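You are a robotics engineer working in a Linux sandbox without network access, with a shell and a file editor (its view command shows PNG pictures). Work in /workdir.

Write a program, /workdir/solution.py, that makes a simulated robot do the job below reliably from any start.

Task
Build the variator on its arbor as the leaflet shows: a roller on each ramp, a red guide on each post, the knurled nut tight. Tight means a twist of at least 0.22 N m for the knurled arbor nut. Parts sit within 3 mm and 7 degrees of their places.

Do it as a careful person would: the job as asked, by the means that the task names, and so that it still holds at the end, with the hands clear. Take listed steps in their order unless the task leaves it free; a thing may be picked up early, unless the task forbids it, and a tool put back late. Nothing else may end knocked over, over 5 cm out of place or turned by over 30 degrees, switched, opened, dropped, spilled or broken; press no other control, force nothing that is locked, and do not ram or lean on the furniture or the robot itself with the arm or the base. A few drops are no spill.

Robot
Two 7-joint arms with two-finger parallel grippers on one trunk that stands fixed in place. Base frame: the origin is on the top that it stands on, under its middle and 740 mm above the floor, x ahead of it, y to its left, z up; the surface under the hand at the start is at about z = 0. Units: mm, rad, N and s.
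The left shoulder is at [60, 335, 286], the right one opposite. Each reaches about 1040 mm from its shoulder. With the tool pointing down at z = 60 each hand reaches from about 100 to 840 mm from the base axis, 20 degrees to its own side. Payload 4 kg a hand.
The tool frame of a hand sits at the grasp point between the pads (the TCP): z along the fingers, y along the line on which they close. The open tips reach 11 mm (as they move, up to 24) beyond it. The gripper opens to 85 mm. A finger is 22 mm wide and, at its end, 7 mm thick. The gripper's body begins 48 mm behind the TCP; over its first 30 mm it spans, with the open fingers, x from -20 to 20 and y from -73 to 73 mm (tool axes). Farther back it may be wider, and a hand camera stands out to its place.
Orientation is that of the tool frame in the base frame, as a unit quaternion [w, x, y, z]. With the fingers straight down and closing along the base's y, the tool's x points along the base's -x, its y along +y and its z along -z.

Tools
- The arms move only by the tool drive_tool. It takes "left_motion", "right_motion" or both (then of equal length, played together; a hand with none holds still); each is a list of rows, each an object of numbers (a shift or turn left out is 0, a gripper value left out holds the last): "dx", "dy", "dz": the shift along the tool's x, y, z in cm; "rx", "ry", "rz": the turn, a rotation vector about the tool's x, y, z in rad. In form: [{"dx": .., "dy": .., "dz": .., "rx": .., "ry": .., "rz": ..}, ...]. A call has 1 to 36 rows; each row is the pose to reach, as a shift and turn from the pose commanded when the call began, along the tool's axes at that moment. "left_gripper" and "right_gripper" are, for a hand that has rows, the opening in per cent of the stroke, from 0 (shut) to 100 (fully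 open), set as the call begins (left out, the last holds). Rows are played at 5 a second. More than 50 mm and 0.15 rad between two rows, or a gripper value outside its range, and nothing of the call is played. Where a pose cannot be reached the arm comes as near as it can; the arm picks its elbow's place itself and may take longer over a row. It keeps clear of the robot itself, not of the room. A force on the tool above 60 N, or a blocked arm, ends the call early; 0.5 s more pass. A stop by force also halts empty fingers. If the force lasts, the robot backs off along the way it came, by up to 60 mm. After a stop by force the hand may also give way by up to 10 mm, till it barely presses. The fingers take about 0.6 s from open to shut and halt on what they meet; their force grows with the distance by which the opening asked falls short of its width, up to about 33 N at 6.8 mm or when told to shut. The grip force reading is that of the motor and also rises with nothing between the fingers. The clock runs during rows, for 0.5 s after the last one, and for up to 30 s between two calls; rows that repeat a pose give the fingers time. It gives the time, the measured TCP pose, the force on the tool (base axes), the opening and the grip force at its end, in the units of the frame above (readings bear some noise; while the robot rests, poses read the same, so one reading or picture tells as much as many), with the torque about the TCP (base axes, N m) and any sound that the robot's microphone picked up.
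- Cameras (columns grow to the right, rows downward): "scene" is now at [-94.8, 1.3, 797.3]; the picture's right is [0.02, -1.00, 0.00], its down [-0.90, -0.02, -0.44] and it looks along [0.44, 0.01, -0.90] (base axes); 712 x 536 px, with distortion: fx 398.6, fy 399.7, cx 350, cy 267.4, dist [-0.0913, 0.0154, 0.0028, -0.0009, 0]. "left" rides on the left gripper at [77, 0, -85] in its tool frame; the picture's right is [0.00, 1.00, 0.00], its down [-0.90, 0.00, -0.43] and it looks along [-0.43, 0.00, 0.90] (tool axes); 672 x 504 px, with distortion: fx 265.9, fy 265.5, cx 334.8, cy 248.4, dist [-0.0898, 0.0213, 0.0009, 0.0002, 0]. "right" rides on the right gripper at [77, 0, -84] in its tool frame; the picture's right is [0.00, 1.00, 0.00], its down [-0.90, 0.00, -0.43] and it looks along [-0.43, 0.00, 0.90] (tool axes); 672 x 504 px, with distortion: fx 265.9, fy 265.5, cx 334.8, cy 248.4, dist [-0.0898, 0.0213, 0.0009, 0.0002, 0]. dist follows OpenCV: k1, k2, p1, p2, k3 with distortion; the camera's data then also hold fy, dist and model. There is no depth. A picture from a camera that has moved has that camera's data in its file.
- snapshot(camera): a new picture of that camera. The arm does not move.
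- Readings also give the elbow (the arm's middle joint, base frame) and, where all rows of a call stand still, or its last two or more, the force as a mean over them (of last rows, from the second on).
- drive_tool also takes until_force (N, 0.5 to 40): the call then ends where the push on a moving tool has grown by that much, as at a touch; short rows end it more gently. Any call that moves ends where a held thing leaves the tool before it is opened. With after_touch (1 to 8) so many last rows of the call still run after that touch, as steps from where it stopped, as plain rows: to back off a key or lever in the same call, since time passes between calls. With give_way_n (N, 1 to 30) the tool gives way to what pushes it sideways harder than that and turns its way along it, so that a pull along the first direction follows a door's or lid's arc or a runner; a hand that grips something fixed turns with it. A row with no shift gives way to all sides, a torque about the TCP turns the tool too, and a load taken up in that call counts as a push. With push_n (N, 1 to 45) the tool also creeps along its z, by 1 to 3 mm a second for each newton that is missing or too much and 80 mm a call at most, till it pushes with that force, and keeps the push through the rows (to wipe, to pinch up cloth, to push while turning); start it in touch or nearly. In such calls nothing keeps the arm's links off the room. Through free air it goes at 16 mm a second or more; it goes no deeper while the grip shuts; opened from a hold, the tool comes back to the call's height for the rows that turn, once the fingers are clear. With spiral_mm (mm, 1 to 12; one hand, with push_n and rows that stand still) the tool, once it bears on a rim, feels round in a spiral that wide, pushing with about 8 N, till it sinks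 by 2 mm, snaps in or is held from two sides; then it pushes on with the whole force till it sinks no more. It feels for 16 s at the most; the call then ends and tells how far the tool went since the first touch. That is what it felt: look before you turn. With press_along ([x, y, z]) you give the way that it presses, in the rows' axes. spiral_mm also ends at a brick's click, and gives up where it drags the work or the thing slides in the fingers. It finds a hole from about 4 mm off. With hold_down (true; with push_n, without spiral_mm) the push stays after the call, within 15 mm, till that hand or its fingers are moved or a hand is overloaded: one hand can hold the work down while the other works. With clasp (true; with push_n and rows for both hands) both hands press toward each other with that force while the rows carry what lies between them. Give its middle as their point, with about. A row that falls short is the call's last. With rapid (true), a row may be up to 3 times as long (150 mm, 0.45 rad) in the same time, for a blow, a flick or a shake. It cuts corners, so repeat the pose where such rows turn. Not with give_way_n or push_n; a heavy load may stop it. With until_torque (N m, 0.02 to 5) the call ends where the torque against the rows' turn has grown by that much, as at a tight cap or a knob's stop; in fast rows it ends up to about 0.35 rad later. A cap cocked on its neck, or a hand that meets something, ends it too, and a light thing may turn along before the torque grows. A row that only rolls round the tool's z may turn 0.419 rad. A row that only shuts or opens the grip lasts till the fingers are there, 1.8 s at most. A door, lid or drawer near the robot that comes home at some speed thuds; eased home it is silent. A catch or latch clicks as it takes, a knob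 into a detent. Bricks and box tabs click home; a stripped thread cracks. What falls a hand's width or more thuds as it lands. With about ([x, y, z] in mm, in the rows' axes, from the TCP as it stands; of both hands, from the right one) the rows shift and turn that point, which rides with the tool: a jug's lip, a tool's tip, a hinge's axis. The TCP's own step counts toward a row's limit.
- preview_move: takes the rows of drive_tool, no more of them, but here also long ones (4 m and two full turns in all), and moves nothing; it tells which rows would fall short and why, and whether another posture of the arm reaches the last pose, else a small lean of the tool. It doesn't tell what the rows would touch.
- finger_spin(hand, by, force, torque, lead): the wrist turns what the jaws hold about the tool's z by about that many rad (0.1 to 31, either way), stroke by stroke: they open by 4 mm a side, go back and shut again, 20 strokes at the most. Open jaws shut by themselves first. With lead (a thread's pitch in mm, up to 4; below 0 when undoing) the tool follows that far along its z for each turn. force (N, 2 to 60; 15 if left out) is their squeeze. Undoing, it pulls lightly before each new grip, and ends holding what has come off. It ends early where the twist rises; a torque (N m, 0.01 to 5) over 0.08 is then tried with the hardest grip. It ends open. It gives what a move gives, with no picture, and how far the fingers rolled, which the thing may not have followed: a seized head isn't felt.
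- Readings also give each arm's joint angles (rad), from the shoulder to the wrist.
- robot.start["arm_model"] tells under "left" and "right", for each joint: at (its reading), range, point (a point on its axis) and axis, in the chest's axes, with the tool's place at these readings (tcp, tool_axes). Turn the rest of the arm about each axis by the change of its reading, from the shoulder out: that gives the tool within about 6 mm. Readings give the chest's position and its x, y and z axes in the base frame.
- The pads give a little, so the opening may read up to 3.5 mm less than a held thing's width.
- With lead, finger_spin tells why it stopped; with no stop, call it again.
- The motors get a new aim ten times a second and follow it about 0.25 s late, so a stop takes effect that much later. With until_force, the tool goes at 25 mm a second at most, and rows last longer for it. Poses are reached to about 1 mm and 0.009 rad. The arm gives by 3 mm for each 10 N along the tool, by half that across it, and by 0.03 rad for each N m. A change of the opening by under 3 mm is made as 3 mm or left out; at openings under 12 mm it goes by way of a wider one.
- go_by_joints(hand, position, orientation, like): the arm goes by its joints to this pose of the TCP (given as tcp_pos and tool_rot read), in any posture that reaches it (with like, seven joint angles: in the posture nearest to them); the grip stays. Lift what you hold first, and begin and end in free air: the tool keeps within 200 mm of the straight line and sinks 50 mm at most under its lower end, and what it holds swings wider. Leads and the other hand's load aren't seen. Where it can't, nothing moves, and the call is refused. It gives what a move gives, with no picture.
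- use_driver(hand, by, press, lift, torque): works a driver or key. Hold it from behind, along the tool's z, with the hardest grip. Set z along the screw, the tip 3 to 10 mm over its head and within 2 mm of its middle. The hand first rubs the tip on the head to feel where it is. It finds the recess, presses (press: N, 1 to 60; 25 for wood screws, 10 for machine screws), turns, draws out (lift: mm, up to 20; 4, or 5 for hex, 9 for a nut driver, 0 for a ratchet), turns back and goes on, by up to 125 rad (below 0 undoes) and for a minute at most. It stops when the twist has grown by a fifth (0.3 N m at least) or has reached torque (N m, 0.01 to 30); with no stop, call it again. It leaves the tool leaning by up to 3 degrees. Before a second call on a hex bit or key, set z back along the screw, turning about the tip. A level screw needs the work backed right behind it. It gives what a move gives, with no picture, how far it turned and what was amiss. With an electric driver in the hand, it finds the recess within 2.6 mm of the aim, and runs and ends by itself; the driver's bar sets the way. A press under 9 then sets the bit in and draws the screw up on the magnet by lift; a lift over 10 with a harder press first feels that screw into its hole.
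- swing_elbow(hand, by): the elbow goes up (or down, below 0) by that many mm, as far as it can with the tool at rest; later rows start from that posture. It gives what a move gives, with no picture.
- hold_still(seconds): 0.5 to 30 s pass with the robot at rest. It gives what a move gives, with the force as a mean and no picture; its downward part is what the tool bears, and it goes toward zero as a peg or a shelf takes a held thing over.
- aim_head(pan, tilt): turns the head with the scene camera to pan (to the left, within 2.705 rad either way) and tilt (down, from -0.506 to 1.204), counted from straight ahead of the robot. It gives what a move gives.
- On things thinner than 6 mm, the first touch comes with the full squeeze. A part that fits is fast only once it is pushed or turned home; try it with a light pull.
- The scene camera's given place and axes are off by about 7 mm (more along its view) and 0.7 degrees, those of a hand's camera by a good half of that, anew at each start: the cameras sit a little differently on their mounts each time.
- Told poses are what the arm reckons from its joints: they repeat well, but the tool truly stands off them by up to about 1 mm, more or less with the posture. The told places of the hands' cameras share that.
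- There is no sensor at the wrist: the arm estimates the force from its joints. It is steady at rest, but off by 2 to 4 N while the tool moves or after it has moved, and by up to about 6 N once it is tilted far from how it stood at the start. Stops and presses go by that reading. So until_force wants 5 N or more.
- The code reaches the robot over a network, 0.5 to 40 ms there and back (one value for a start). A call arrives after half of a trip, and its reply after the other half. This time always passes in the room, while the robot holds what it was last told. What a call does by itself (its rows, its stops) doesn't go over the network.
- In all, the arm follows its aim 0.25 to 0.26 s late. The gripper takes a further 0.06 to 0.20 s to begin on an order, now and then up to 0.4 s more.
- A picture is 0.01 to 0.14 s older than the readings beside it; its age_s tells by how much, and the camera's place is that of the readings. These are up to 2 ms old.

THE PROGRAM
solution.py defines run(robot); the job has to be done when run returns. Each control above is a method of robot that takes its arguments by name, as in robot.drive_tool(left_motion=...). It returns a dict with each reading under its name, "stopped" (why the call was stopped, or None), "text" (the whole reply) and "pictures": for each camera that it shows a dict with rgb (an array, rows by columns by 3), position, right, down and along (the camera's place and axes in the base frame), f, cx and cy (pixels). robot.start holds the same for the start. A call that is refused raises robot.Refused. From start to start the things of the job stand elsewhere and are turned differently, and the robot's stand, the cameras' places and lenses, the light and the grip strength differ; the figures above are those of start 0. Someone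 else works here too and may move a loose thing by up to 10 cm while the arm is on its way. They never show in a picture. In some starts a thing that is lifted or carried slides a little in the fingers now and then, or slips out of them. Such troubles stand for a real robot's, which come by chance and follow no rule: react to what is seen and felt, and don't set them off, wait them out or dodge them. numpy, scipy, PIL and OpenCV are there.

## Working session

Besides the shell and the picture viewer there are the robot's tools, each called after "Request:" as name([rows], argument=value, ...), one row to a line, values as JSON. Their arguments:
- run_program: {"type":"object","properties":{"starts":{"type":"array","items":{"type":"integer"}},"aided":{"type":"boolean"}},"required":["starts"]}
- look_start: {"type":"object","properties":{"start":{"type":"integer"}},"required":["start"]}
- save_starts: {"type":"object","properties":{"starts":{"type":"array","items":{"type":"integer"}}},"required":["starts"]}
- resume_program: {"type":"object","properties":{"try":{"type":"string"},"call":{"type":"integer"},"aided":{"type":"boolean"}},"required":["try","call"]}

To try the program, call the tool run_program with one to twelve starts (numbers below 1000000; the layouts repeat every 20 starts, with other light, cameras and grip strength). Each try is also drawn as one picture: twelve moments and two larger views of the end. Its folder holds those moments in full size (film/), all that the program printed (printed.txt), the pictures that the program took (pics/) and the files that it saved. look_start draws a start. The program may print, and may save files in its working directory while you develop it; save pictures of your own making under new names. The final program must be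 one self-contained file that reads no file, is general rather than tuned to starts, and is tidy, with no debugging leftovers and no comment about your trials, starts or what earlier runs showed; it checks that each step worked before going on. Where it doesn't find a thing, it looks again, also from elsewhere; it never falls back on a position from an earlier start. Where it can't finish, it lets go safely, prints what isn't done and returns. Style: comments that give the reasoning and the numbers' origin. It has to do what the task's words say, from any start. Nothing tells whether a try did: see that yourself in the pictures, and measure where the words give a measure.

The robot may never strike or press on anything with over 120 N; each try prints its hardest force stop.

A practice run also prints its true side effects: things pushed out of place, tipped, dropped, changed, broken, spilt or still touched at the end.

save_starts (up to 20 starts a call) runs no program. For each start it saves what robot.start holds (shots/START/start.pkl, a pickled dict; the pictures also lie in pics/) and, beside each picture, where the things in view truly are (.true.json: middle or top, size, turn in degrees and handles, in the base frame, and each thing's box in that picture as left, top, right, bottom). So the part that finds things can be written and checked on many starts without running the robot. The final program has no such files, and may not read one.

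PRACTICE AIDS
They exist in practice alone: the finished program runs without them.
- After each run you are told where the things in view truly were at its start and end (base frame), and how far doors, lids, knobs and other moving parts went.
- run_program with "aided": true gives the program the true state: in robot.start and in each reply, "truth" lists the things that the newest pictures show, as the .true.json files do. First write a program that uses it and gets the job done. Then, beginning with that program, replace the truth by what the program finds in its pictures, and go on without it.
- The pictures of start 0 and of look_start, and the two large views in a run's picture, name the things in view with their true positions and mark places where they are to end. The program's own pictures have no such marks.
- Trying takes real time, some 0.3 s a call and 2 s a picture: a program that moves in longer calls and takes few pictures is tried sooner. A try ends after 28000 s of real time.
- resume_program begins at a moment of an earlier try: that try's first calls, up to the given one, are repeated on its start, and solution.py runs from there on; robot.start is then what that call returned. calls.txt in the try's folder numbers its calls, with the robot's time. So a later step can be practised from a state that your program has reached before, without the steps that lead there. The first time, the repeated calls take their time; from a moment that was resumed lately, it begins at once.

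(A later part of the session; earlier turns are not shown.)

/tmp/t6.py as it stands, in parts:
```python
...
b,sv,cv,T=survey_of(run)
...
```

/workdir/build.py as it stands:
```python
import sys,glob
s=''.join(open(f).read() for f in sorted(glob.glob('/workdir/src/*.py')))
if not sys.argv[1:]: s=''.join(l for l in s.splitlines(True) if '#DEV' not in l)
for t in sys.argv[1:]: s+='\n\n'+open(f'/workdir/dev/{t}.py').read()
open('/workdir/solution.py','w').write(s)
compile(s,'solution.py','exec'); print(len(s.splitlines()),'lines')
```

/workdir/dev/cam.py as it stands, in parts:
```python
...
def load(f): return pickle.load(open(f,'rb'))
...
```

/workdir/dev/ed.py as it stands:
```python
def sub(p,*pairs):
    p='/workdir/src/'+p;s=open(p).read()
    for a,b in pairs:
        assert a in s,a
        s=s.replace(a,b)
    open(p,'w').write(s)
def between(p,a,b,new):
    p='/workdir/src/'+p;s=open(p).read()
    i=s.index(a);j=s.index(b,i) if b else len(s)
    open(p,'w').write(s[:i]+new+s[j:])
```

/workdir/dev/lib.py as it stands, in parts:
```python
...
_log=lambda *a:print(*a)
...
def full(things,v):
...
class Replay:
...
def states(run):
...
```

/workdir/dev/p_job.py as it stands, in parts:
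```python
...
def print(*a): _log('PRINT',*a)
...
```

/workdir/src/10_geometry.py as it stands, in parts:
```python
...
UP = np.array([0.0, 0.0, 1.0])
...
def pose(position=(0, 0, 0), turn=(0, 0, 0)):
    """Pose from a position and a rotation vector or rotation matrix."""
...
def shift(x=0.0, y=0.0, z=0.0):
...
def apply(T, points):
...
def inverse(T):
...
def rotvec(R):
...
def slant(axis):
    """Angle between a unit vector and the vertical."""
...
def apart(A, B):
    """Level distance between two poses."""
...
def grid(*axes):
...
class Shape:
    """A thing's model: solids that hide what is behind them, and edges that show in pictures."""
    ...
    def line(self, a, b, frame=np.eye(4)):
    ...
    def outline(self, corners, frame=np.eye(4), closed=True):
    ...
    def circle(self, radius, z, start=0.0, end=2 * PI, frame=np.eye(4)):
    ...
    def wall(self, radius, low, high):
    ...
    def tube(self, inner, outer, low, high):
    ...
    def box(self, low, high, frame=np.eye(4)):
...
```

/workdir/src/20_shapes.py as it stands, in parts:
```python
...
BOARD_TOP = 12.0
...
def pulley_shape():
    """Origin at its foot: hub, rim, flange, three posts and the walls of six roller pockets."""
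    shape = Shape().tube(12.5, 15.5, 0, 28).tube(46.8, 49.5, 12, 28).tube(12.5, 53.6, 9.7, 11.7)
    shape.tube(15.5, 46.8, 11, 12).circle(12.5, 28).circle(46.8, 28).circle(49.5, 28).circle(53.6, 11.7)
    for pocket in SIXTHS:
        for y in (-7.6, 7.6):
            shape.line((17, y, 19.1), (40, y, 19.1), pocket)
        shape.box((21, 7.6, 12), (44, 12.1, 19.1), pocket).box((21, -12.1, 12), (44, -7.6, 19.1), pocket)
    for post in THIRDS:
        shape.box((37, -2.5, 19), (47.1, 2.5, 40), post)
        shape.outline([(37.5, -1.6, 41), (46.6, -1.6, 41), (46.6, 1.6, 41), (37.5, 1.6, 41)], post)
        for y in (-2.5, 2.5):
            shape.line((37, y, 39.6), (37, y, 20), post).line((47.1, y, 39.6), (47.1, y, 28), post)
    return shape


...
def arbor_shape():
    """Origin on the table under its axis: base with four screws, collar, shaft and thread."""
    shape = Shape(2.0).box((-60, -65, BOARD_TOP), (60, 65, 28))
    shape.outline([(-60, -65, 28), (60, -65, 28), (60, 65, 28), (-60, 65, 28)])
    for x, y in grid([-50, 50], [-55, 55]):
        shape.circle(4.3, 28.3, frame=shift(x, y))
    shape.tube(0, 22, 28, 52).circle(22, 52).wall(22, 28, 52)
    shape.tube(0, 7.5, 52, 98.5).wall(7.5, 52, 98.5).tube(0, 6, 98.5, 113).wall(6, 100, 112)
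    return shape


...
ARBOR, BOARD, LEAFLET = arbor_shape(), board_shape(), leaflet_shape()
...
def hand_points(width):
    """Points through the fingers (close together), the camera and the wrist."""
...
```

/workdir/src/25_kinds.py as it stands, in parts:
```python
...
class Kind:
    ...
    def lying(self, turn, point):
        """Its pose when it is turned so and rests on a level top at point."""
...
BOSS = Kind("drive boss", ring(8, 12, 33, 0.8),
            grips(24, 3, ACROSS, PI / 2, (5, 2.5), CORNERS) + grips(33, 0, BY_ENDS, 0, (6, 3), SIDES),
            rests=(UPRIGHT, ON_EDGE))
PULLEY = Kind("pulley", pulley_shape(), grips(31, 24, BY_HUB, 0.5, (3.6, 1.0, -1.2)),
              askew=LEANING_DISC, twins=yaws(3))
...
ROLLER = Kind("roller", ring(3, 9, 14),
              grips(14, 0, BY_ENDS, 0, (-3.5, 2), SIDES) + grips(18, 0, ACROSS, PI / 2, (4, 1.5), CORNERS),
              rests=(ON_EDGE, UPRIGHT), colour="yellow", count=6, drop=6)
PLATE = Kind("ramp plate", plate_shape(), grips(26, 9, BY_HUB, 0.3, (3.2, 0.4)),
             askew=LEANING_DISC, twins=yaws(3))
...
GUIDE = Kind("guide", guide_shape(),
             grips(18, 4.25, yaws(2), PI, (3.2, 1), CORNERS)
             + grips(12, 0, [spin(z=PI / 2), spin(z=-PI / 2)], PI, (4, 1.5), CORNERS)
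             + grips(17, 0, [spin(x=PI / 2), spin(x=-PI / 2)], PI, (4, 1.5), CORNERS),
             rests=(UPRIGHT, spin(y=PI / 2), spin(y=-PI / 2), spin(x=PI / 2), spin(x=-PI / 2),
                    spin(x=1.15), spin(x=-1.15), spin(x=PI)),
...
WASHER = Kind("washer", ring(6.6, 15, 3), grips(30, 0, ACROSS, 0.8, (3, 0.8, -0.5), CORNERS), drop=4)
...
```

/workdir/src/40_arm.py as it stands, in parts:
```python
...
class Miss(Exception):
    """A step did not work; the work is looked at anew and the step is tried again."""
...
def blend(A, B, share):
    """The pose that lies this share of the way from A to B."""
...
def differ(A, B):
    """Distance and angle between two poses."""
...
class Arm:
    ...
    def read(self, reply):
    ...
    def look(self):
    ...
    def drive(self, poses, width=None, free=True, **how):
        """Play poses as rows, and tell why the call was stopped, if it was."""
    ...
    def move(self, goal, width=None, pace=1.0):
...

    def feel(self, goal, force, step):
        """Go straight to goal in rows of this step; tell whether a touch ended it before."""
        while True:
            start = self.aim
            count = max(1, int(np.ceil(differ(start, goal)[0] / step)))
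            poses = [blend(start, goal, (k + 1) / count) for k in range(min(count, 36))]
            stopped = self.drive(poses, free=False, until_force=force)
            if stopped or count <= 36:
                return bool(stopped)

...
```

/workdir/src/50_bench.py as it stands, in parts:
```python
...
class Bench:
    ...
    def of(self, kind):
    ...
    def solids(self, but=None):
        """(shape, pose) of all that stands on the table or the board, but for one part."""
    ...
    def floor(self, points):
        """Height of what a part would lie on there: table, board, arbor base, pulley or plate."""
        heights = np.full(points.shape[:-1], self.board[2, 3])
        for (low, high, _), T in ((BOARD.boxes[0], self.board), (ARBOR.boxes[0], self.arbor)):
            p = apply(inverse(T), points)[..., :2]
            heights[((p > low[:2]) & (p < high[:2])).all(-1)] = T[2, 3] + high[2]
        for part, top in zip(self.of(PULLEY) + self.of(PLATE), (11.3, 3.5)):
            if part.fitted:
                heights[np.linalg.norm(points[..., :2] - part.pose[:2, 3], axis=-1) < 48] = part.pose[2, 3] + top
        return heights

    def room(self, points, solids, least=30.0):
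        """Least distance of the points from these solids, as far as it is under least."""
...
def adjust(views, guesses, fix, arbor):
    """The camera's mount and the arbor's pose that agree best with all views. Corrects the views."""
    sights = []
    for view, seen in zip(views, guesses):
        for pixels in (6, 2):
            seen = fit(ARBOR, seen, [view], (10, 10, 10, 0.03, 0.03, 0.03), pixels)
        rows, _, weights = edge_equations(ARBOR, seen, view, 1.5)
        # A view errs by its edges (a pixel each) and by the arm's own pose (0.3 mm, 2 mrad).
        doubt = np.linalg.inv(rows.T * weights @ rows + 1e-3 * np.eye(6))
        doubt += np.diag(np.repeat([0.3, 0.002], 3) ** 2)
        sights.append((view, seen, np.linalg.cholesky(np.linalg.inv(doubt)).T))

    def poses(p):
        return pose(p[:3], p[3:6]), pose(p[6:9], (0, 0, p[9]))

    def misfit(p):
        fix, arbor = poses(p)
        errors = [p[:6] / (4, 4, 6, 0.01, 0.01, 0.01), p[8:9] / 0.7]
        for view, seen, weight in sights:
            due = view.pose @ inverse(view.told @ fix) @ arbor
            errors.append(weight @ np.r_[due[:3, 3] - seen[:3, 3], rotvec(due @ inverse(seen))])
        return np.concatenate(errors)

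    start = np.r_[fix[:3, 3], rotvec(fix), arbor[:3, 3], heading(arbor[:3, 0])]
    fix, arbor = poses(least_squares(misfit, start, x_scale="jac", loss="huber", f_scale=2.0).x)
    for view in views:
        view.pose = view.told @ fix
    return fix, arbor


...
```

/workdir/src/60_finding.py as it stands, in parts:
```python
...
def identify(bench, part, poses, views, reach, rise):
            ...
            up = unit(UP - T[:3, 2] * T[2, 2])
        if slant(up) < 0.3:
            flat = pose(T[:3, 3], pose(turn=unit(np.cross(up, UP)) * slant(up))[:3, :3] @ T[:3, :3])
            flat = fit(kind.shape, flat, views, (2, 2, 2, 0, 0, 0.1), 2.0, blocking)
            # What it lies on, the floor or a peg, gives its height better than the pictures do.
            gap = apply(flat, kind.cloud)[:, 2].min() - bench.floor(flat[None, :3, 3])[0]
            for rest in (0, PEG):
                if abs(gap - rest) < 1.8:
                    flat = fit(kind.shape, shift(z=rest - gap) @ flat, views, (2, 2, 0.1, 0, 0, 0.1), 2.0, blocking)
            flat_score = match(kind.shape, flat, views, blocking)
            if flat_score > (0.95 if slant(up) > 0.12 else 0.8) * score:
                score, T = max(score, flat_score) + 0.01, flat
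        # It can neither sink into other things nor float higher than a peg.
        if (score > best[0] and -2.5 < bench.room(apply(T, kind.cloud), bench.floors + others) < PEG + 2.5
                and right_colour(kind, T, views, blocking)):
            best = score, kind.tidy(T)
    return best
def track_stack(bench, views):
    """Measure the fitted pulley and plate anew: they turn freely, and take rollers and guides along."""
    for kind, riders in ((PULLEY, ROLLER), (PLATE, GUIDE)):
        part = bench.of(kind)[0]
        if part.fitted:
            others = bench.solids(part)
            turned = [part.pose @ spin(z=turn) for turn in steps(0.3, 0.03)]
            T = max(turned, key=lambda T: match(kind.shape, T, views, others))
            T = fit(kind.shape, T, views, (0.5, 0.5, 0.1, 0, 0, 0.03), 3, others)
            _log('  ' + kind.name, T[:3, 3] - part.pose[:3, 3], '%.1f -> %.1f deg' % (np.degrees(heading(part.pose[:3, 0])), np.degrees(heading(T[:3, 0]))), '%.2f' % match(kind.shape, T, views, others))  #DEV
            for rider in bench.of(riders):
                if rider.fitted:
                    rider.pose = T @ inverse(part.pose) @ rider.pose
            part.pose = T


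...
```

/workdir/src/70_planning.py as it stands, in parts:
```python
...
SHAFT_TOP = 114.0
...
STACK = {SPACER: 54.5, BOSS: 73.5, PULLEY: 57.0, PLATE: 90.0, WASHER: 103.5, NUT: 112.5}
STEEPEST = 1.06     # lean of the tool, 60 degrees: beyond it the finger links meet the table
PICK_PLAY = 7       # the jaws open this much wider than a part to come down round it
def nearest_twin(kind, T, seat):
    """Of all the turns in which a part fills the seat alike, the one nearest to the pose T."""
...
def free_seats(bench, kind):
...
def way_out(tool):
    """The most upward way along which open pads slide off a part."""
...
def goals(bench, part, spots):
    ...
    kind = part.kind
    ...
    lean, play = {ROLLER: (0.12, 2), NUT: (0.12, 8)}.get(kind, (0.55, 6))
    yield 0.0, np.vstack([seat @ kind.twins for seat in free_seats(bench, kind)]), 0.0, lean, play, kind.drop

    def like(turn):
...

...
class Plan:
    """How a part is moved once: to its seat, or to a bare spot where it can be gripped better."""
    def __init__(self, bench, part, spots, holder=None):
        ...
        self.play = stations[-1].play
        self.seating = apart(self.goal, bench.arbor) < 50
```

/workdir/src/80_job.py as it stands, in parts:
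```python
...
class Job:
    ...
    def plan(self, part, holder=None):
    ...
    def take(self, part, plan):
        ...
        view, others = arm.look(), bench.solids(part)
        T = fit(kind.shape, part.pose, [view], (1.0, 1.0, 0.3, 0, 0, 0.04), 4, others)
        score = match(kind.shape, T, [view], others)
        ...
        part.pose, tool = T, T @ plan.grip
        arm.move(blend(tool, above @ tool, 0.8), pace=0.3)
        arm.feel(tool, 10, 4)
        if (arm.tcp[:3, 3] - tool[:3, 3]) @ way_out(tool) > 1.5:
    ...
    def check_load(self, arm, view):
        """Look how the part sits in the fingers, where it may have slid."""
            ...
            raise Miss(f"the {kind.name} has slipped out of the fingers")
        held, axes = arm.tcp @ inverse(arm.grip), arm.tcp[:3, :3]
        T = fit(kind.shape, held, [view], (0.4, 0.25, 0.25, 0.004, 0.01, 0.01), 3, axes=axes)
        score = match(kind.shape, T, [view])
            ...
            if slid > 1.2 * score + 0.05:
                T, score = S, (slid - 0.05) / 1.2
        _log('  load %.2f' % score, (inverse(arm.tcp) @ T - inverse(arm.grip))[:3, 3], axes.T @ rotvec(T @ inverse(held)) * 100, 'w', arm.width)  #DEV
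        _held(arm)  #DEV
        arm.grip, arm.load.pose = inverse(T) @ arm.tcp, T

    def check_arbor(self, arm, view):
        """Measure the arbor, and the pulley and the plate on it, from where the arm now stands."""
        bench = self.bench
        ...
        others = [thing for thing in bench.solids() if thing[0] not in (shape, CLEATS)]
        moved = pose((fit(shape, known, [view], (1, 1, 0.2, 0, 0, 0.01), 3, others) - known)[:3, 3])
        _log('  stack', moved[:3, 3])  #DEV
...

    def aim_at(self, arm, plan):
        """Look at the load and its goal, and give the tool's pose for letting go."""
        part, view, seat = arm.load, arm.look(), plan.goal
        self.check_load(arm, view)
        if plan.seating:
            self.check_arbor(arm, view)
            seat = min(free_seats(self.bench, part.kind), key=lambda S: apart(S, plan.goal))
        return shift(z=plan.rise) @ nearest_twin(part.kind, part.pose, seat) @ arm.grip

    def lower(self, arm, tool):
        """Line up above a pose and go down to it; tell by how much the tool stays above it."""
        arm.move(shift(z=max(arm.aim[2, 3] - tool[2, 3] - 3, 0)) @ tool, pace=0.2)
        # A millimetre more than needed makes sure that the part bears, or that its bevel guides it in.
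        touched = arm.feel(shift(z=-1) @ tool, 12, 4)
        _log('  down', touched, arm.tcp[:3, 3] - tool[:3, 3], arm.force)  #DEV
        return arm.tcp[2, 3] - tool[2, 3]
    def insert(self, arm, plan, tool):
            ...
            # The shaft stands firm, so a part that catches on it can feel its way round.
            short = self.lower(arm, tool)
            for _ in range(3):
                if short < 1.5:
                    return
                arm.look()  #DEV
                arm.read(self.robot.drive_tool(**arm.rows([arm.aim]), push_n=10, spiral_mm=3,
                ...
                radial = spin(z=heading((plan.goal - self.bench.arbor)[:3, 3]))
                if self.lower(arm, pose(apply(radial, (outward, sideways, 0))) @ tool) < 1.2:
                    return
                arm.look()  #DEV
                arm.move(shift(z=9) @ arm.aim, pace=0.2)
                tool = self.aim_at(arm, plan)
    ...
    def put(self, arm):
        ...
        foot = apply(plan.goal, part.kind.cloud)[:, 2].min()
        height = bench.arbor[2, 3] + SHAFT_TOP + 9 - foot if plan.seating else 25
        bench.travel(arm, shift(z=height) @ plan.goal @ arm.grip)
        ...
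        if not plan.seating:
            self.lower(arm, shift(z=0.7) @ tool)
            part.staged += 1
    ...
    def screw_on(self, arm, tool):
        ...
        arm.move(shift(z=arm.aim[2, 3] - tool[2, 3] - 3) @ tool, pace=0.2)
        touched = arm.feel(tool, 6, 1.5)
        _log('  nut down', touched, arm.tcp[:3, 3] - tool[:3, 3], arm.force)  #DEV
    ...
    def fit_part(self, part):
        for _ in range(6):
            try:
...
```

View /workdir/pics/a.png

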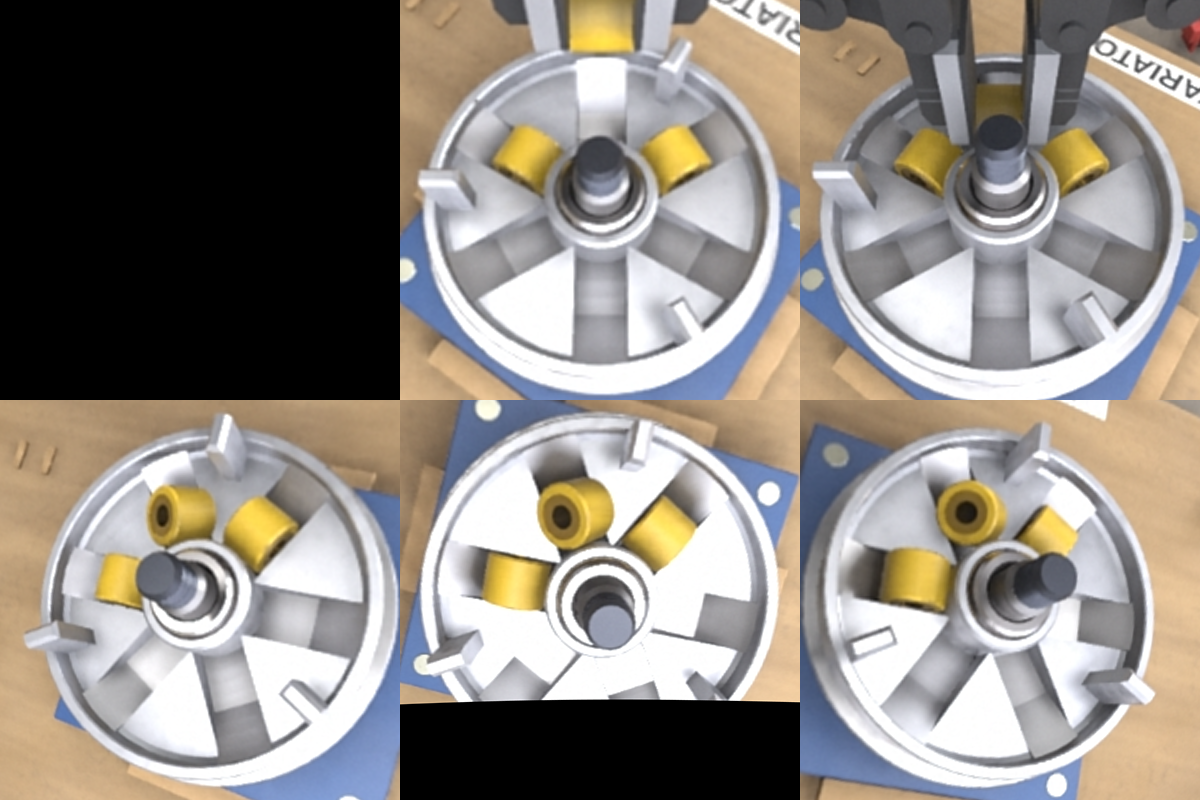

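```bash
cd /workdir && cat > /tmp/e1.py <<'E'
exec(open('/workdir/dev/ed.py').read())
sub('20_shapes.py',
('''circle(12.5, 28).circle(46.8, 28).circle(49.5, 28).circle(53.6, 11.7)''','''circle(12.5, 28).circle(46.7, 28).circle(49.7, 28.3).circle(53.7, 11.3)'''),
('''tube(12.5, 53.6, 9.7, 11.7)''','''tube(12.5, 53.6, 9.3, 11.3)'''),
('''shape.line((17, y, 19.1), (40, y, 19.1), pocket)''','''shape.line((17, y, 20), (40, y, 20), pocket)'''),
('''[(37.5, -1.6, 41), (46.6, -1.6, 41), (46.6, 1.6, 41), (37.5, 1.6, 41)]''','''[(37.5, -1.4, 42), (46.6, -1.4, 42), (46.6, 1.4, 42), (37.5, 1.4, 42)]'''),
('''    shape = Shape(2.0).box((-60, -65, BOARD_TOP), (60, 65, 28))
    shape.outline([(-60, -65, 28), (60, -65, 28), (60, 65, 28), (-60, 65, 28)])
    for x, y in grid([-50, 50], [-55, 55]):
        shape.circle(4.3, 28.3, frame=shift(x, y))
    shape.tube(0, 22, 28, 52).circle(22, 52).wall(22, 28, 52)
''','''    shape = Shape(2.0).box((-60, -65, BOARD_TOP), (60, 65, 27.3))
    shape.outline([(-60, -65, 27.3), (60, -65, 27.3), (60, 65, 27.3), (-60, 65, 27.3)])
    for x, y in grid([-50, 50], [-55, 55]):
        shape.circle(4.3, 28.2, frame=shift(x, y))
    shape.tube(0, 22, 27.3, 51.2).circle(22, 51.2).wall(22, 28, 51)
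'''),
('tube(0, 7.5, 52, 98.5)','tube(0, 7.5, 51.2, 98.5)'))
sub('50_bench.py',
('pose(p[6:9], (0, 0, p[9]))','pose((*p[6:8], 0), (0, 0, p[8]))'),
('errors = [p[:6] / (4, 4, 6, 0.01, 0.01, 0.01), p[8:9] / 0.7]','errors = [p[:6] / (4, 4, 6, 0.01, 0.01, 0.01)]'),
('rotvec(fix), arbor[:3, 3], heading','rotvec(fix), arbor[:2, 3], heading'),
('heights = np.full(points.shape[:-1], self.board[2, 3])','heights = np.zeros(points.shape[:-1])'),
('''        for (low, high, _), T in ((BOARD.boxes[0], self.board), (ARBOR.boxes[0], self.arbor)):
            p = apply(inverse(T), points)[..., :2]
            heights[((p > low[:2]) & (p < high[:2])).all(-1)] = T[2, 3] + high[2]
''','''        for (low, high, _), T in ((BOARD.boxes[0], self.board), (ARBOR.boxes[0], self.arbor)):
            p = apply(inverse(T), points)[..., :2]
            heights[((p > low[:2]) & (p < high[:2])).all(-1)] = high[2]
'''))
sub('60_finding.py',
('views, (2, 2, 0.1, 0, 0, 0.1), 2.0, blocking)','views, (2, 2, 0, 0, 0, 0.1), 2.0, blocking)'),
('(0.5, 0.5, 0.1, 0, 0, 0.03)','(0.5, 0.5, 0, 0, 0, 0.03)'),
('for kind, riders in ((PULLEY, ROLLER), (PLATE, GUIDE)):','for kind, riders in ((PULLEY, (ROLLER, BOSS)), (PLATE, (GUIDE,))):'),
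('''            for rider in bench.of(riders):
                if rider.fitted:''','''            for rider in bench.parts:
                if rider.fitted and rider.kind in riders:'''))
sub('40_arm.py',
('''    def feel(self, goal, force, step):
        """Go straight to goal in rows of this step; tell whether a touch ended it before."""
        while True:
            start = self.aim
            count = max(1, int(np.ceil(differ(start, goal)[0] / step)))
            poses = [blend(start, goal, (k + 1) / count) for k in range(min(count, 36))]
            stopped = self.drive(poses, free=False, until_force=force)
''','''    def feel(self, goal, way, force, step):
        """Come to goal from the side that way points to, in rows of this step; tell if a touch ended it.

        The tool trails its aim by up to a millimetre, but steadily while it keeps its direction.
        So the rows count from the reading, and the first of them takes that error out."""
        while True:
            self.aim = self.tcp
            length = (self.tcp[:3, 3] - goal[:3, 3]) @ way
            count = max(1, int(np.ceil(length / step)))
            poses = [pose(way * length * (1 - (k + 1) / count)) @ goal for k in range(min(count, 36))]
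            stopped = self.drive(poses, free=False, until_force=force)
'''))
sub('80_job.py',
('(1.0, 1.0, 0.3, 0, 0, 0.04), 4, others)','(1, 1, 0, 0, 0, 0.04), 4, others)'),
('''        arm.move(blend(tool, above @ tool, 0.8), pace=0.3)
        arm.feel(tool, 10, 4)''','''        arm.move(blend(tool, above @ tool, 0.75), pace=0.2)
        arm.feel(tool, way_out(tool), 10, 4)'''),
('(1, 1, 0.2, 0, 0, 0.01)','(1, 1, 0, 0, 0, 0.01)'),
('''    def lower(self, arm, tool):
        """Line up above a pose and go down to it; tell by how much the tool stays above it."""
        arm.move(shift(z=max(arm.aim[2, 3] - tool[2, 3] - 3, 0)) @ tool, pace=0.2)
        # A millimetre more than needed makes sure that the part bears, or that its bevel guides it in.
        touched = arm.feel(shift(z=-1) @ tool, 12, 4)
''','''    def lower(self, arm, tool, catch):
        """Go down to a pose; the load may meet something from catch above it. Tell how far it stays short."""
        height = arm.aim[2, 3] - tool[2, 3]
        arm.move(shift(z=max(height - 2, catch + 3)) @ tool, pace=0.2)
        if height > catch + 7:
            arm.feel(shift(z=catch + 3) @ tool, UP, 12, 4)
        _log('  pause', arm.tcp[:3, 3] - tool[:3, 3])  #DEV
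        # A millimetre more than needed makes sure that the part bears, or that its bevel guides it in.
        touched = arm.feel(shift(z=-1.2) @ tool, UP, 12, np.clip(catch / 4, 2, 4))
'''),
('''            short = self.lower(arm, tool)
            for _ in range(3):
                if short < 1.5:''','''            short = self.lower(arm, tool, plan.catch)
            for _ in range(3):
                if short < 3:'''),
('''            if short < 1.5:
                return
        else:''','''            if short < 3:
                return
        else:'''),
('''@ tool) < 1.2:''','''@ tool, plan.catch) < min(3, 0.4 * plan.catch):'''),
('''                arm.move(shift(z=9) @ arm.aim, pace=0.2)''','''                arm.move(shift(z=plan.catch + 10) @ tool, pace=0.2)'''),
('''        height = bench.arbor[2, 3] + SHAFT_TOP + 9 - foot if plan.seating else 25''','''        height = SHAFT_TOP + 12 - foot if plan.seating else 25'''),
('self.lower(arm, shift(z=0.7) @ tool)','self.lower(arm, shift(z=0.9) @ tool, 2)'),
('touched = arm.feel(tool, 6, 1.5)','touched = arm.feel(tool, UP, 6, 1.5)'))
sub('70_planning.py',
('''        self.seating = apart(self.goal, bench.arbor) < 50
''','''        self.seating = apart(self.goal, bench.arbor) < 50
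        self.catch = CATCH.get(kind, SHAFT_TOP) - apply(self.goal, kind.cloud)[:, 2].min() - self.rise
'''),
('''STEEPEST =''','''# What a part can catch on as it comes down: the pocket's walls, the post, or else the shaft's top.
CATCH = {ROLLER: STACK[PULLEY] + 19.1, GUIDE: STACK[PULLEY] + 41}
STEEPEST ='''))
E
python /tmp/e1.py && cat /tmp/t6.py | head -40
```

```text
exec(open('/workdir/dev/lib.py').read())
import time
run='runs/009_start24'
b,sv,cv,T=survey_of(run)
J=Job(Replay(run));J.bench=b;J.finder=Finder(b);J.finder.survey=Survey(b,sv)
for p,P in zip(b.parts,pickle.load(open('/tmp/poses24.pkl','rb'))): p.pose=P
print(len(J.finder.survey.bare_spots))
b.parts[3].pose=b.parts[4].pose@np.eye(4);b.parts[3].pose[:2,3]=255,-150
b.parts[10].pose=GUIDE.lying(spin(z=1)@spin(y=PI/2),(200,-250,0))
for p in b.parts:
  for k in range(4):
    t=time.time()
    try:
        pl=J.plan(p)
        print(p.kind.name,p.pose[:3,3],'%.0f'%np.degrees(slant(p.pose[:3,2])),pl.arm.name,'%.1f'%pl.cost,pl.span,pl.seating,pl.rise,'lean %.2f %.2f'%(slant(-(p.pose@pl.grip)[:3,2]),slant(-(pl.goal@pl.grip)[:3,2])),(inverse(pl.grip))[:3,3],'%.1fs'%(time.time()-t))
    except Miss as e: print(e);break
    p.pose=pl.goal;p.staged+=1;b.active=pl.arm
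    if pl.seating: p.fitted=True;break
```

```bash
cd /workdir && cat > /tmp/t7.py <<'E'
exec(open('/workdir/dev/lib.py').read())
run='runs/015_start1';st=states(run)[0]
J=Job(Replay(run));b=J.bench
b.arbor=b.board=pose((360,90,0));b.leaflet=st['leaflet']
def stack(n):
    for p in b.parts: p.pose=None;p.fitted=False
    for p in b.parts[:n]:
        p.pose=free_seats(b,p.kind)[0]@shift(-1.3*(p.kind is ROLLER));p.fitted=True
stack(8)
seat=free_seats(b,ROLLER)[0];part=b.parts[8]
names={id(p.kind.shape):p.kind.name for p in b.parts};names[id(ARBOR)]='arbor'
for grip,w,c in ROLLER.holds[:3]:
    T=min(seat@ROLLER.twins,key=lambda T:(T@grip)[2,2]+0.01*(T@grip)[:3,0]@seat[:3,0])
    for rise in (3.75,4.5,5.25,6):
        tool=shift(z=rise)@T@grip
        print(apply(inverse(seat),tool[:3,3]),rise,[(names.get(id(s),'?'),round(float(b.room(apply(tool,hand_points(16)),[(s,S)],5)),2)) for s,S in b.solids(part) if b.room(apply(tool,hand_points(16)),[(s,S)],5)<5])
for n in (3,4,5,6,7,8,9,10,11,12,13,14):
    stack(n);p=b.parts[n];p.pose=p.kind.lying(p.kind.rests[0],(260,-95,12+8*(p.kind in(PLATE,WASHER))))
    pl=Plan(b,p,[])
    print(p.kind.name,pl.arm.name,'%.1f'%pl.cost,pl.span,pl.seating,pl.rise,'catch %.1f'%pl.catch,'lean %.2f %.2f'%(slant(-(p.pose@pl.grip)[:3,2]),slant(-(pl.goal@pl.grip)[:3,2])),(inverse(pl.grip))[:3,3])
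E
python /tmp/t7.py
```

```text
[ 0.   31.73  0.  ] 3.75 [('pulley', -2.18), ('roller', -0.46), ('roller', -0.46)]
[ 0.   32.48  0.  ] 4.5 [('pulley', -2.18), ('roller', 0.19), ('roller', 0.19)]
[ 0.   33.23  0.  ] 5.25 [('pulley', -2.18), ('roller', 0.85), ('roller', 0.85)]
[ 0.   33.98  0.  ] 6 [('pulley', -2.18), ('roller', 1.53), ('roller', 1.53)]
[ 4.   31.73  0.  ] 3.75 [('pulley', -2.3), ('roller', 2.39), ('roller', 2.39)]
[ 4.   32.48  0.  ] 4.5 [('pulley', -2.3), ('roller', 2.39), ('roller', 2.39)]
[ 4.   33.23  0.  ] 5.25 [('pulley', -2.3), ('roller', 2.39), ('roller', 2.39)]
[ 4.   33.98  0.  ] 6 [('pulley', -2.3), ('roller', 2.53), ('roller', 2.53)]
[-4.   31.73 -0.  ] 3.75 [('drive boss', 2.01), ('pulley', -0.42), ('roller', -0.37), ('roller', -0.37)]
[-4.   32.48 -0.  ] 4.5 [('drive boss', 2.01), ('pulley', 0.33), ('roller', 0.27), ('roller', 0.27)]
[-4.   33.23 -0.  ] 5.25 [('drive boss', 2.01), ('pulley', 1.02), ('roller', 0.93), ('roller', 0.93)]
[-4.   33.98 -0.  ] 6 [('drive boss', 2.01), ('pulley', 1.02), ('roller', 1.6), ('roller', 1.6)]
roller left 3.1 14 True 5.25 catch 2.5 lean 0.00 0.00 [ 4.    0.   27.98]
roller left 3.1 14 True 5.25 catch 2.5 lean 0.00 0.00 [ 4.    0.   27.98]
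roller left 3.1 14 True 5.25 catch 2.5 lean 0.00 0.00 [ 4.    0.   27.98]
roller left 3.1 14 True 5.25 catch 2.5 lean 0.00 0.00 [ 4.    0.   27.98]
roller left 3.1 14 True 5.25 catch 2.5 lean 0.00 0.00 [ 4.    0.   27.98]
roller left 3.1 14 True 5.25 catch 2.5 lean 0.00 0.00 [ 4.    0.   27.98]
ramp plate left 0.7 26 True 0.0 catch 24.0 lean 0.00 0.00 [-0.   -0.   29.81]
guide left 1.5 18 True 0.0 catch 13.0 lean 0.00 0.00 [ 0.   -0.   25.44]
guide left 1.5 18 True 0.0 catch 13.0 lean 0.00 0.00 [ 0.   -0.   25.44]
guide left 1.6 18 True 0.0 catch 13.0 lean 0.00 0.00 [ 0.   -0.   25.44]
washer left 0.9 30 True 0.25 catch 11.8 lean 0.00 0.00 [ 0.   -0.   20.71]
nut left 0.7 34 True 0.0 catch 9.0 lean 0.00 0.00 [-0.   -0.   17.84]
```

```bash
cd /workdir && cat > /tmp/e2.py <<'E'
exec(open('/workdir/dev/ed.py').read())
sub('70_planning.py',
('''    yield 0.0, np.vstack([seat @ kind.twins for seat in free_seats(bench, kind)]), 0.0, lean, play, kind.drop
''','''    shifts = (0, -1, 1) if kind is ROLLER else (0,)         # a roller finds the foot of its ramp by itself
    poses = [seat @ shift(x) @ kind.twins for seat in free_seats(bench, kind) for x in shifts]
    yield 0.0, np.vstack(poses), 0.0, lean, play, kind.drop
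'''))
sub('80_job.py',
('''        part, view, seat = arm.load, arm.look(), plan.goal
        self.check_load(arm, view)
        if plan.seating:
            self.check_arbor(arm, view)
            seat = min(free_seats(self.bench, part.kind), key=lambda S: apart(S, plan.goal))
        return shift(z=plan.rise) @ nearest_twin(part.kind, part.pose, seat) @ arm.grip
''','''        def seat():
            return min(free_seats(self.bench, part.kind), key=lambda S: apart(S, plan.goal))

        part, view = arm.load, arm.look()
        self.check_load(arm, view)
        if plan.seating:
            before = seat()
            self.check_arbor(arm, view)
            plan.goal = seat() @ inverse(before) @ plan.goal
        return shift(z=plan.rise) @ nearest_twin(part.kind, part.pose, plan.goal) @ arm.grip
'''),
('''        held, axes = arm.tcp @ inverse(arm.grip), arm.tcp[:3, :3]
''','''        held, axes, has_slid = arm.tcp @ inverse(arm.grip), arm.tcp[:3, :3], False
'''),
('T, score = S, (slid - 0.05) / 1.2','T, score, has_slid = S, (slid - 0.05) / 1.2, True'),
('''        arm.grip, arm.load.pose = inverse(T) @ arm.tcp, T
''','''        arm.grip, arm.load.pose = inverse(T) @ arm.tcp, T
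        if has_slid:
            raise Miss(f"the {kind.name} has slid in the fingers")
'''),
('for _ in range(6):','for _ in range(8):'))
E
python /tmp/e2.py && python build.py rec p_job
```

```text
1732 lines
```

Request:
run_program(starts=[1,3,6,8], aided=true)

```text
start 1: the program ran to its end; ended at 859 s after 630 calls; force stops 0; side effects: none; picture: runs/016_start1/film.png
truly, at the start (base frame, mm): brass spacer middle [265.0, 230.0, 23.0], turned -90.0 degrees; drive boss middle [192.0, 7.0, 17.0], turned -36.0 degrees; variator pulley middle [395.0, 280.0, 33.0], turned -90.0 degrees; roller weight middle [255.0, -40.0, 21.0], turned -90.0 degrees; roller weight middle [255.0, -95.0, 21.0], turned -90.0 degrees; roller weight middle [255.0, -150.0, 21.0], turned -90.0 degrees; roller weight middle [310.0, -40.0, 21.0], turned -90.0 degrees; roller weight middle [310.0, -95.0, 21.0], turned -90.0 degrees; roller weight middle [310.0, -150.0, 21.0], turned -90.0 degrees; ramp plate middle [415.0, -80.0, 26.0], turned -90.0 degrees; slide guide middle [164.0, -210.0, 9.0], turned 81.0 degrees; slide guide middle [380.0, -185.0, 21.0], turned -80.0 degrees; slide guide middle [329.0, -244.0, 21.0], turned 124.0 degrees; arbor washer middle [435.0, -185.0, 22.0], turned -90.0 degrees; knurled arbor nut middle [165.0, 311.0, 8.0], turned 173.0 degrees; variator leaflet middle [614.0, 101.0, 133.0], turned -89.0 degrees
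truly, at the end (base frame, mm): variator pulley middle [360.0, 91.0, 77.0], turned -92.0 degrees; ramp plate middle [360.0, 90.0, 96.0], turned -92.0 degrees; slide guide middle [322.0, 91.0, 93.0], turned 178.0 degrees; slide guide middle [378.0, 56.0, 93.0], turned -61.0 degrees; slide guide middle [380.0, 123.0, 93.0], turned 59.0 degrees; knurled arbor nut middle [360.0, 90.0, 112.0], turned 179.0 degrees
calls 630 real 1120 s cpu 129 s

start 3: the program ran to its end; ended at 1049 s after 798 calls; force stops 0; side effects: none; picture: runs/016_start3/film.png
truly, at the start (base frame, mm): brass spacer middle [265.0, 230.0, 23.0], turned -90.0 degrees; drive boss middle [238.0, 180.0, 29.0], turned 121.0 degrees; variator pulley middle [356.0, 227.0, 33.0], turned -90.0 degrees; roller weight middle [255.0, -40.0, 21.0], turned -90.0 degrees; roller weight middle [255.0, -95.0, 21.0], turned -90.0 degrees; roller weight middle [255.0, -150.0, 21.0], turned -90.0 degrees; roller weight middle [310.0, -40.0, 21.0], turned -90.0 degrees; roller weight middle [310.0, -95.0, 21.0], turned -90.0 degrees; roller weight middle [310.0, -150.0, 21.0], turned -90.0 degrees; ramp plate middle [415.0, -80.0, 26.0], turned -90.0 degrees; slide guide middle [185.0, 103.0, 9.0], turned 47.0 degrees; slide guide middle [453.0, -226.0, 21.0], turned -85.0 degrees; slide guide middle [472.0, -274.0, 9.0], turned 5.0 degrees; arbor washer middle [435.0, -185.0, 22.0], turned -90.0 degrees; knurled arbor nut middle [286.0, 417.0, 20.0], turned 100.0 degrees; variator leaflet middle [610.0, 133.0, 133.0], turned -89.0 degrees
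truly, at the end (base frame, mm): variator pulley middle [361.0, 90.0, 77.0], turned -93.0 degrees; ramp plate middle [361.0, 91.0, 96.0], turned -93.0 degrees; slide guide middle [378.0, 57.0, 93.0], turned -62.0 degrees; slide guide middle [323.0, 92.0, 93.0], turned 177.0 degrees; slide guide middle [382.0, 122.0, 93.0], turned 57.0 degrees; knurled arbor nut middle [360.0, 91.0, 112.0], turned -26.0 degrees
calls 798 real 1469 s cpu 203 s

start 6: the program ran to its end; ended at 515 s after 491 calls; force stops 0; side effects: va guide2 is still touched; picture: runs/016_start6/film.png
truly, at the start (base frame, mm): brass spacer middle [265.0, 230.0, 23.0], turned -90.0 degrees; drive boss middle [271.0, 38.0, 29.0], turned -147.0 degrees; variator pulley middle [395.0, 280.0, 33.0], turned -90.0 degrees; roller weight middle [255.0, -40.0, 21.0], turned -90.0 degrees; roller weight middle [255.0, -95.0, 21.0], turned -90.0 degrees; roller weight middle [255.0, -150.0, 21.0], turned -90.0 degrees; roller weight middle [310.0, -40.0, 21.0], turned -90.0 degrees; roller weight middle [310.0, -95.0, 21.0], turned -90.0 degrees; roller weight middle [310.0, -150.0, 21.0], turned -90.0 degrees; ramp plate middle [415.0, -80.0, 26.0], turned -90.0 degrees; slide guide middle [223.0, -272.0, 9.0], turned 111.0 degrees; slide guide middle [337.0, -183.0, 21.0], turned -56.0 degrees; slide guide middle [382.0, -279.0, 9.0], turned -177.0 degrees; arbor washer middle [435.0, -185.0, 22.0], turned -90.0 degrees; knurled arbor nut middle [243.0, 390.0, 20.0], turned -109.0 degrees; variator leaflet middle [600.0, 90.0, 133.0], turned -90.0 degrees
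truly, at the end (base frame, mm): variator pulley middle [360.0, 90.0, 78.0], turned -92.0 degrees; ramp plate middle [361.0, 90.0, 96.0], turned -90.0 degrees; slide guide middle [322.0, 91.0, 94.0], turned 180.0 degrees; slide guide middle [337.0, -183.0, 21.0], turned -56.0 degrees; slide guide middle [382.0, -279.0, 39.0], turned -177.0 degrees; arbor washer middle [435.0, -185.0, 22.0], turned -90.0 degrees; knurled arbor nut middle [243.0, 390.0, 20.0], turned -109.0 degrees; variator arbor middle [360.0, 90.0, 63.0], turned -90.0 degrees; variator parts board middle [350.0, 90.0, 13.0], turned -90.0 degrees; variator leaflet middle [600.0, 90.0, 133.0], turned -90.0 degrees
 ~~~~^^^^^^^
  File "solution.py", line 1659, in run
    job.fit_part(part)
    ~~~~~~~~~~~~^^^^^^
  File "solution.py", line 1648, in fit_part
    raise RuntimeError("gave up")
RuntimeError: gave up

calls 491 real 638 s cpu 115 s

start 8: the program ran to its end; ended at 0 s after 0 calls; force stops 0; side effects: none; picture: runs/016_start8/film.png
truly, at the start (base frame, mm): brass spacer middle [265.0, 230.0, 23.0], turned -90.0 degrees; drive boss middle [251.0, 346.0, 29.0], turned 38.0 degrees; variator pulley middle [395.0, 280.0, 33.0], turned -90.0 degrees; roller weight middle [255.0, -40.0, 21.0], turned -90.0 degrees; roller weight middle [255.0, -95.0, 21.0], turned -90.0 degrees; roller weight middle [255.0, -150.0, 21.0], turned -90.0 degrees; roller weight middle [310.0, -40.0, 21.0], turned -90.0 degrees; roller weight middle [310.0, -95.0, 21.0], turned -90.0 degrees; roller weight middle [310.0, -150.0, 21.0], turned -90.0 degrees; ramp plate middle [415.0, -80.0, 26.0], turned -90.0 degrees; slide guide middle [257.0, 0.0, 21.0], turned 75.0 degrees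; slide guide middle [373.0, -170.0, 21.0], turned 65.0 degrees; slide guide middle [441.0, -241.0, 21.0], turned 61.0 degrees; arbor washer middle [435.0, -185.0, 22.0], turned -90.0 degrees; knurled arbor nut middle [184.0, 221.0, 8.0], turned 154.0 degrees; variator leaflet middle [600.0, 90.0, 133.0], turned -90.0 degrees
truly, at the end (base frame, mm): brass spacer middle [265.0, 230.0, 23.0], turned -90.0 degrees; drive boss middle [251.0, 346.0, 29.0], turned 38.0 degrees; variator pulley middle [395.0, 280.0, 33.0], turned -90.0 degrees; roller weight middle [255.0, -40.0, 21.0], turned -90.0 degrees; roller weight middle [255.0, -95.0, 21.0], turned -90.0 degrees; roller weight middle [255.0, -150.0, 21.0], turned -90.0 degrees; roller weight middle [310.0, -40.0, 21.0], turned -90.0 degrees; roller weight middle [310.0, -95.0, 21.0], turned -90.0 degrees; roller weight middle [310.0, -150.0, 21.0], turned -90.0 degrees; ramp plate middle [415.0, -80.0, 26.0], turned -90.0 degrees; slide guide middle [257.0, 0.0, 21.0], turned 75.0 degrees; slide guide middle [373.0, -170.0, 21.0], turned 65.0 degrees; slide guide middle [441.0, -241.0, 21.0], turned 61.0 degrees; arbor washer middle [435.0, -185.0, 22.0], turned -90.0 degrees; knurled arbor nut middle [184.0, 221.0, 8.0], turned 154.0 degrees; variator leaflet middle [600.0, 90.0, 133.0], turned -90.0 degrees
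^^^^^^^^^^^^^^^^^^^^^^^^^^^^^^^^^^^^^^^^^^^^^^^^^^^^^^^
  File "solution.py", line 870, in travel
    raise Miss(f"no clear way for the {arm.name} arm")
<run_path>.Miss: no clear way for the left arm

calls 0 real 1 s cpu 1 s
```

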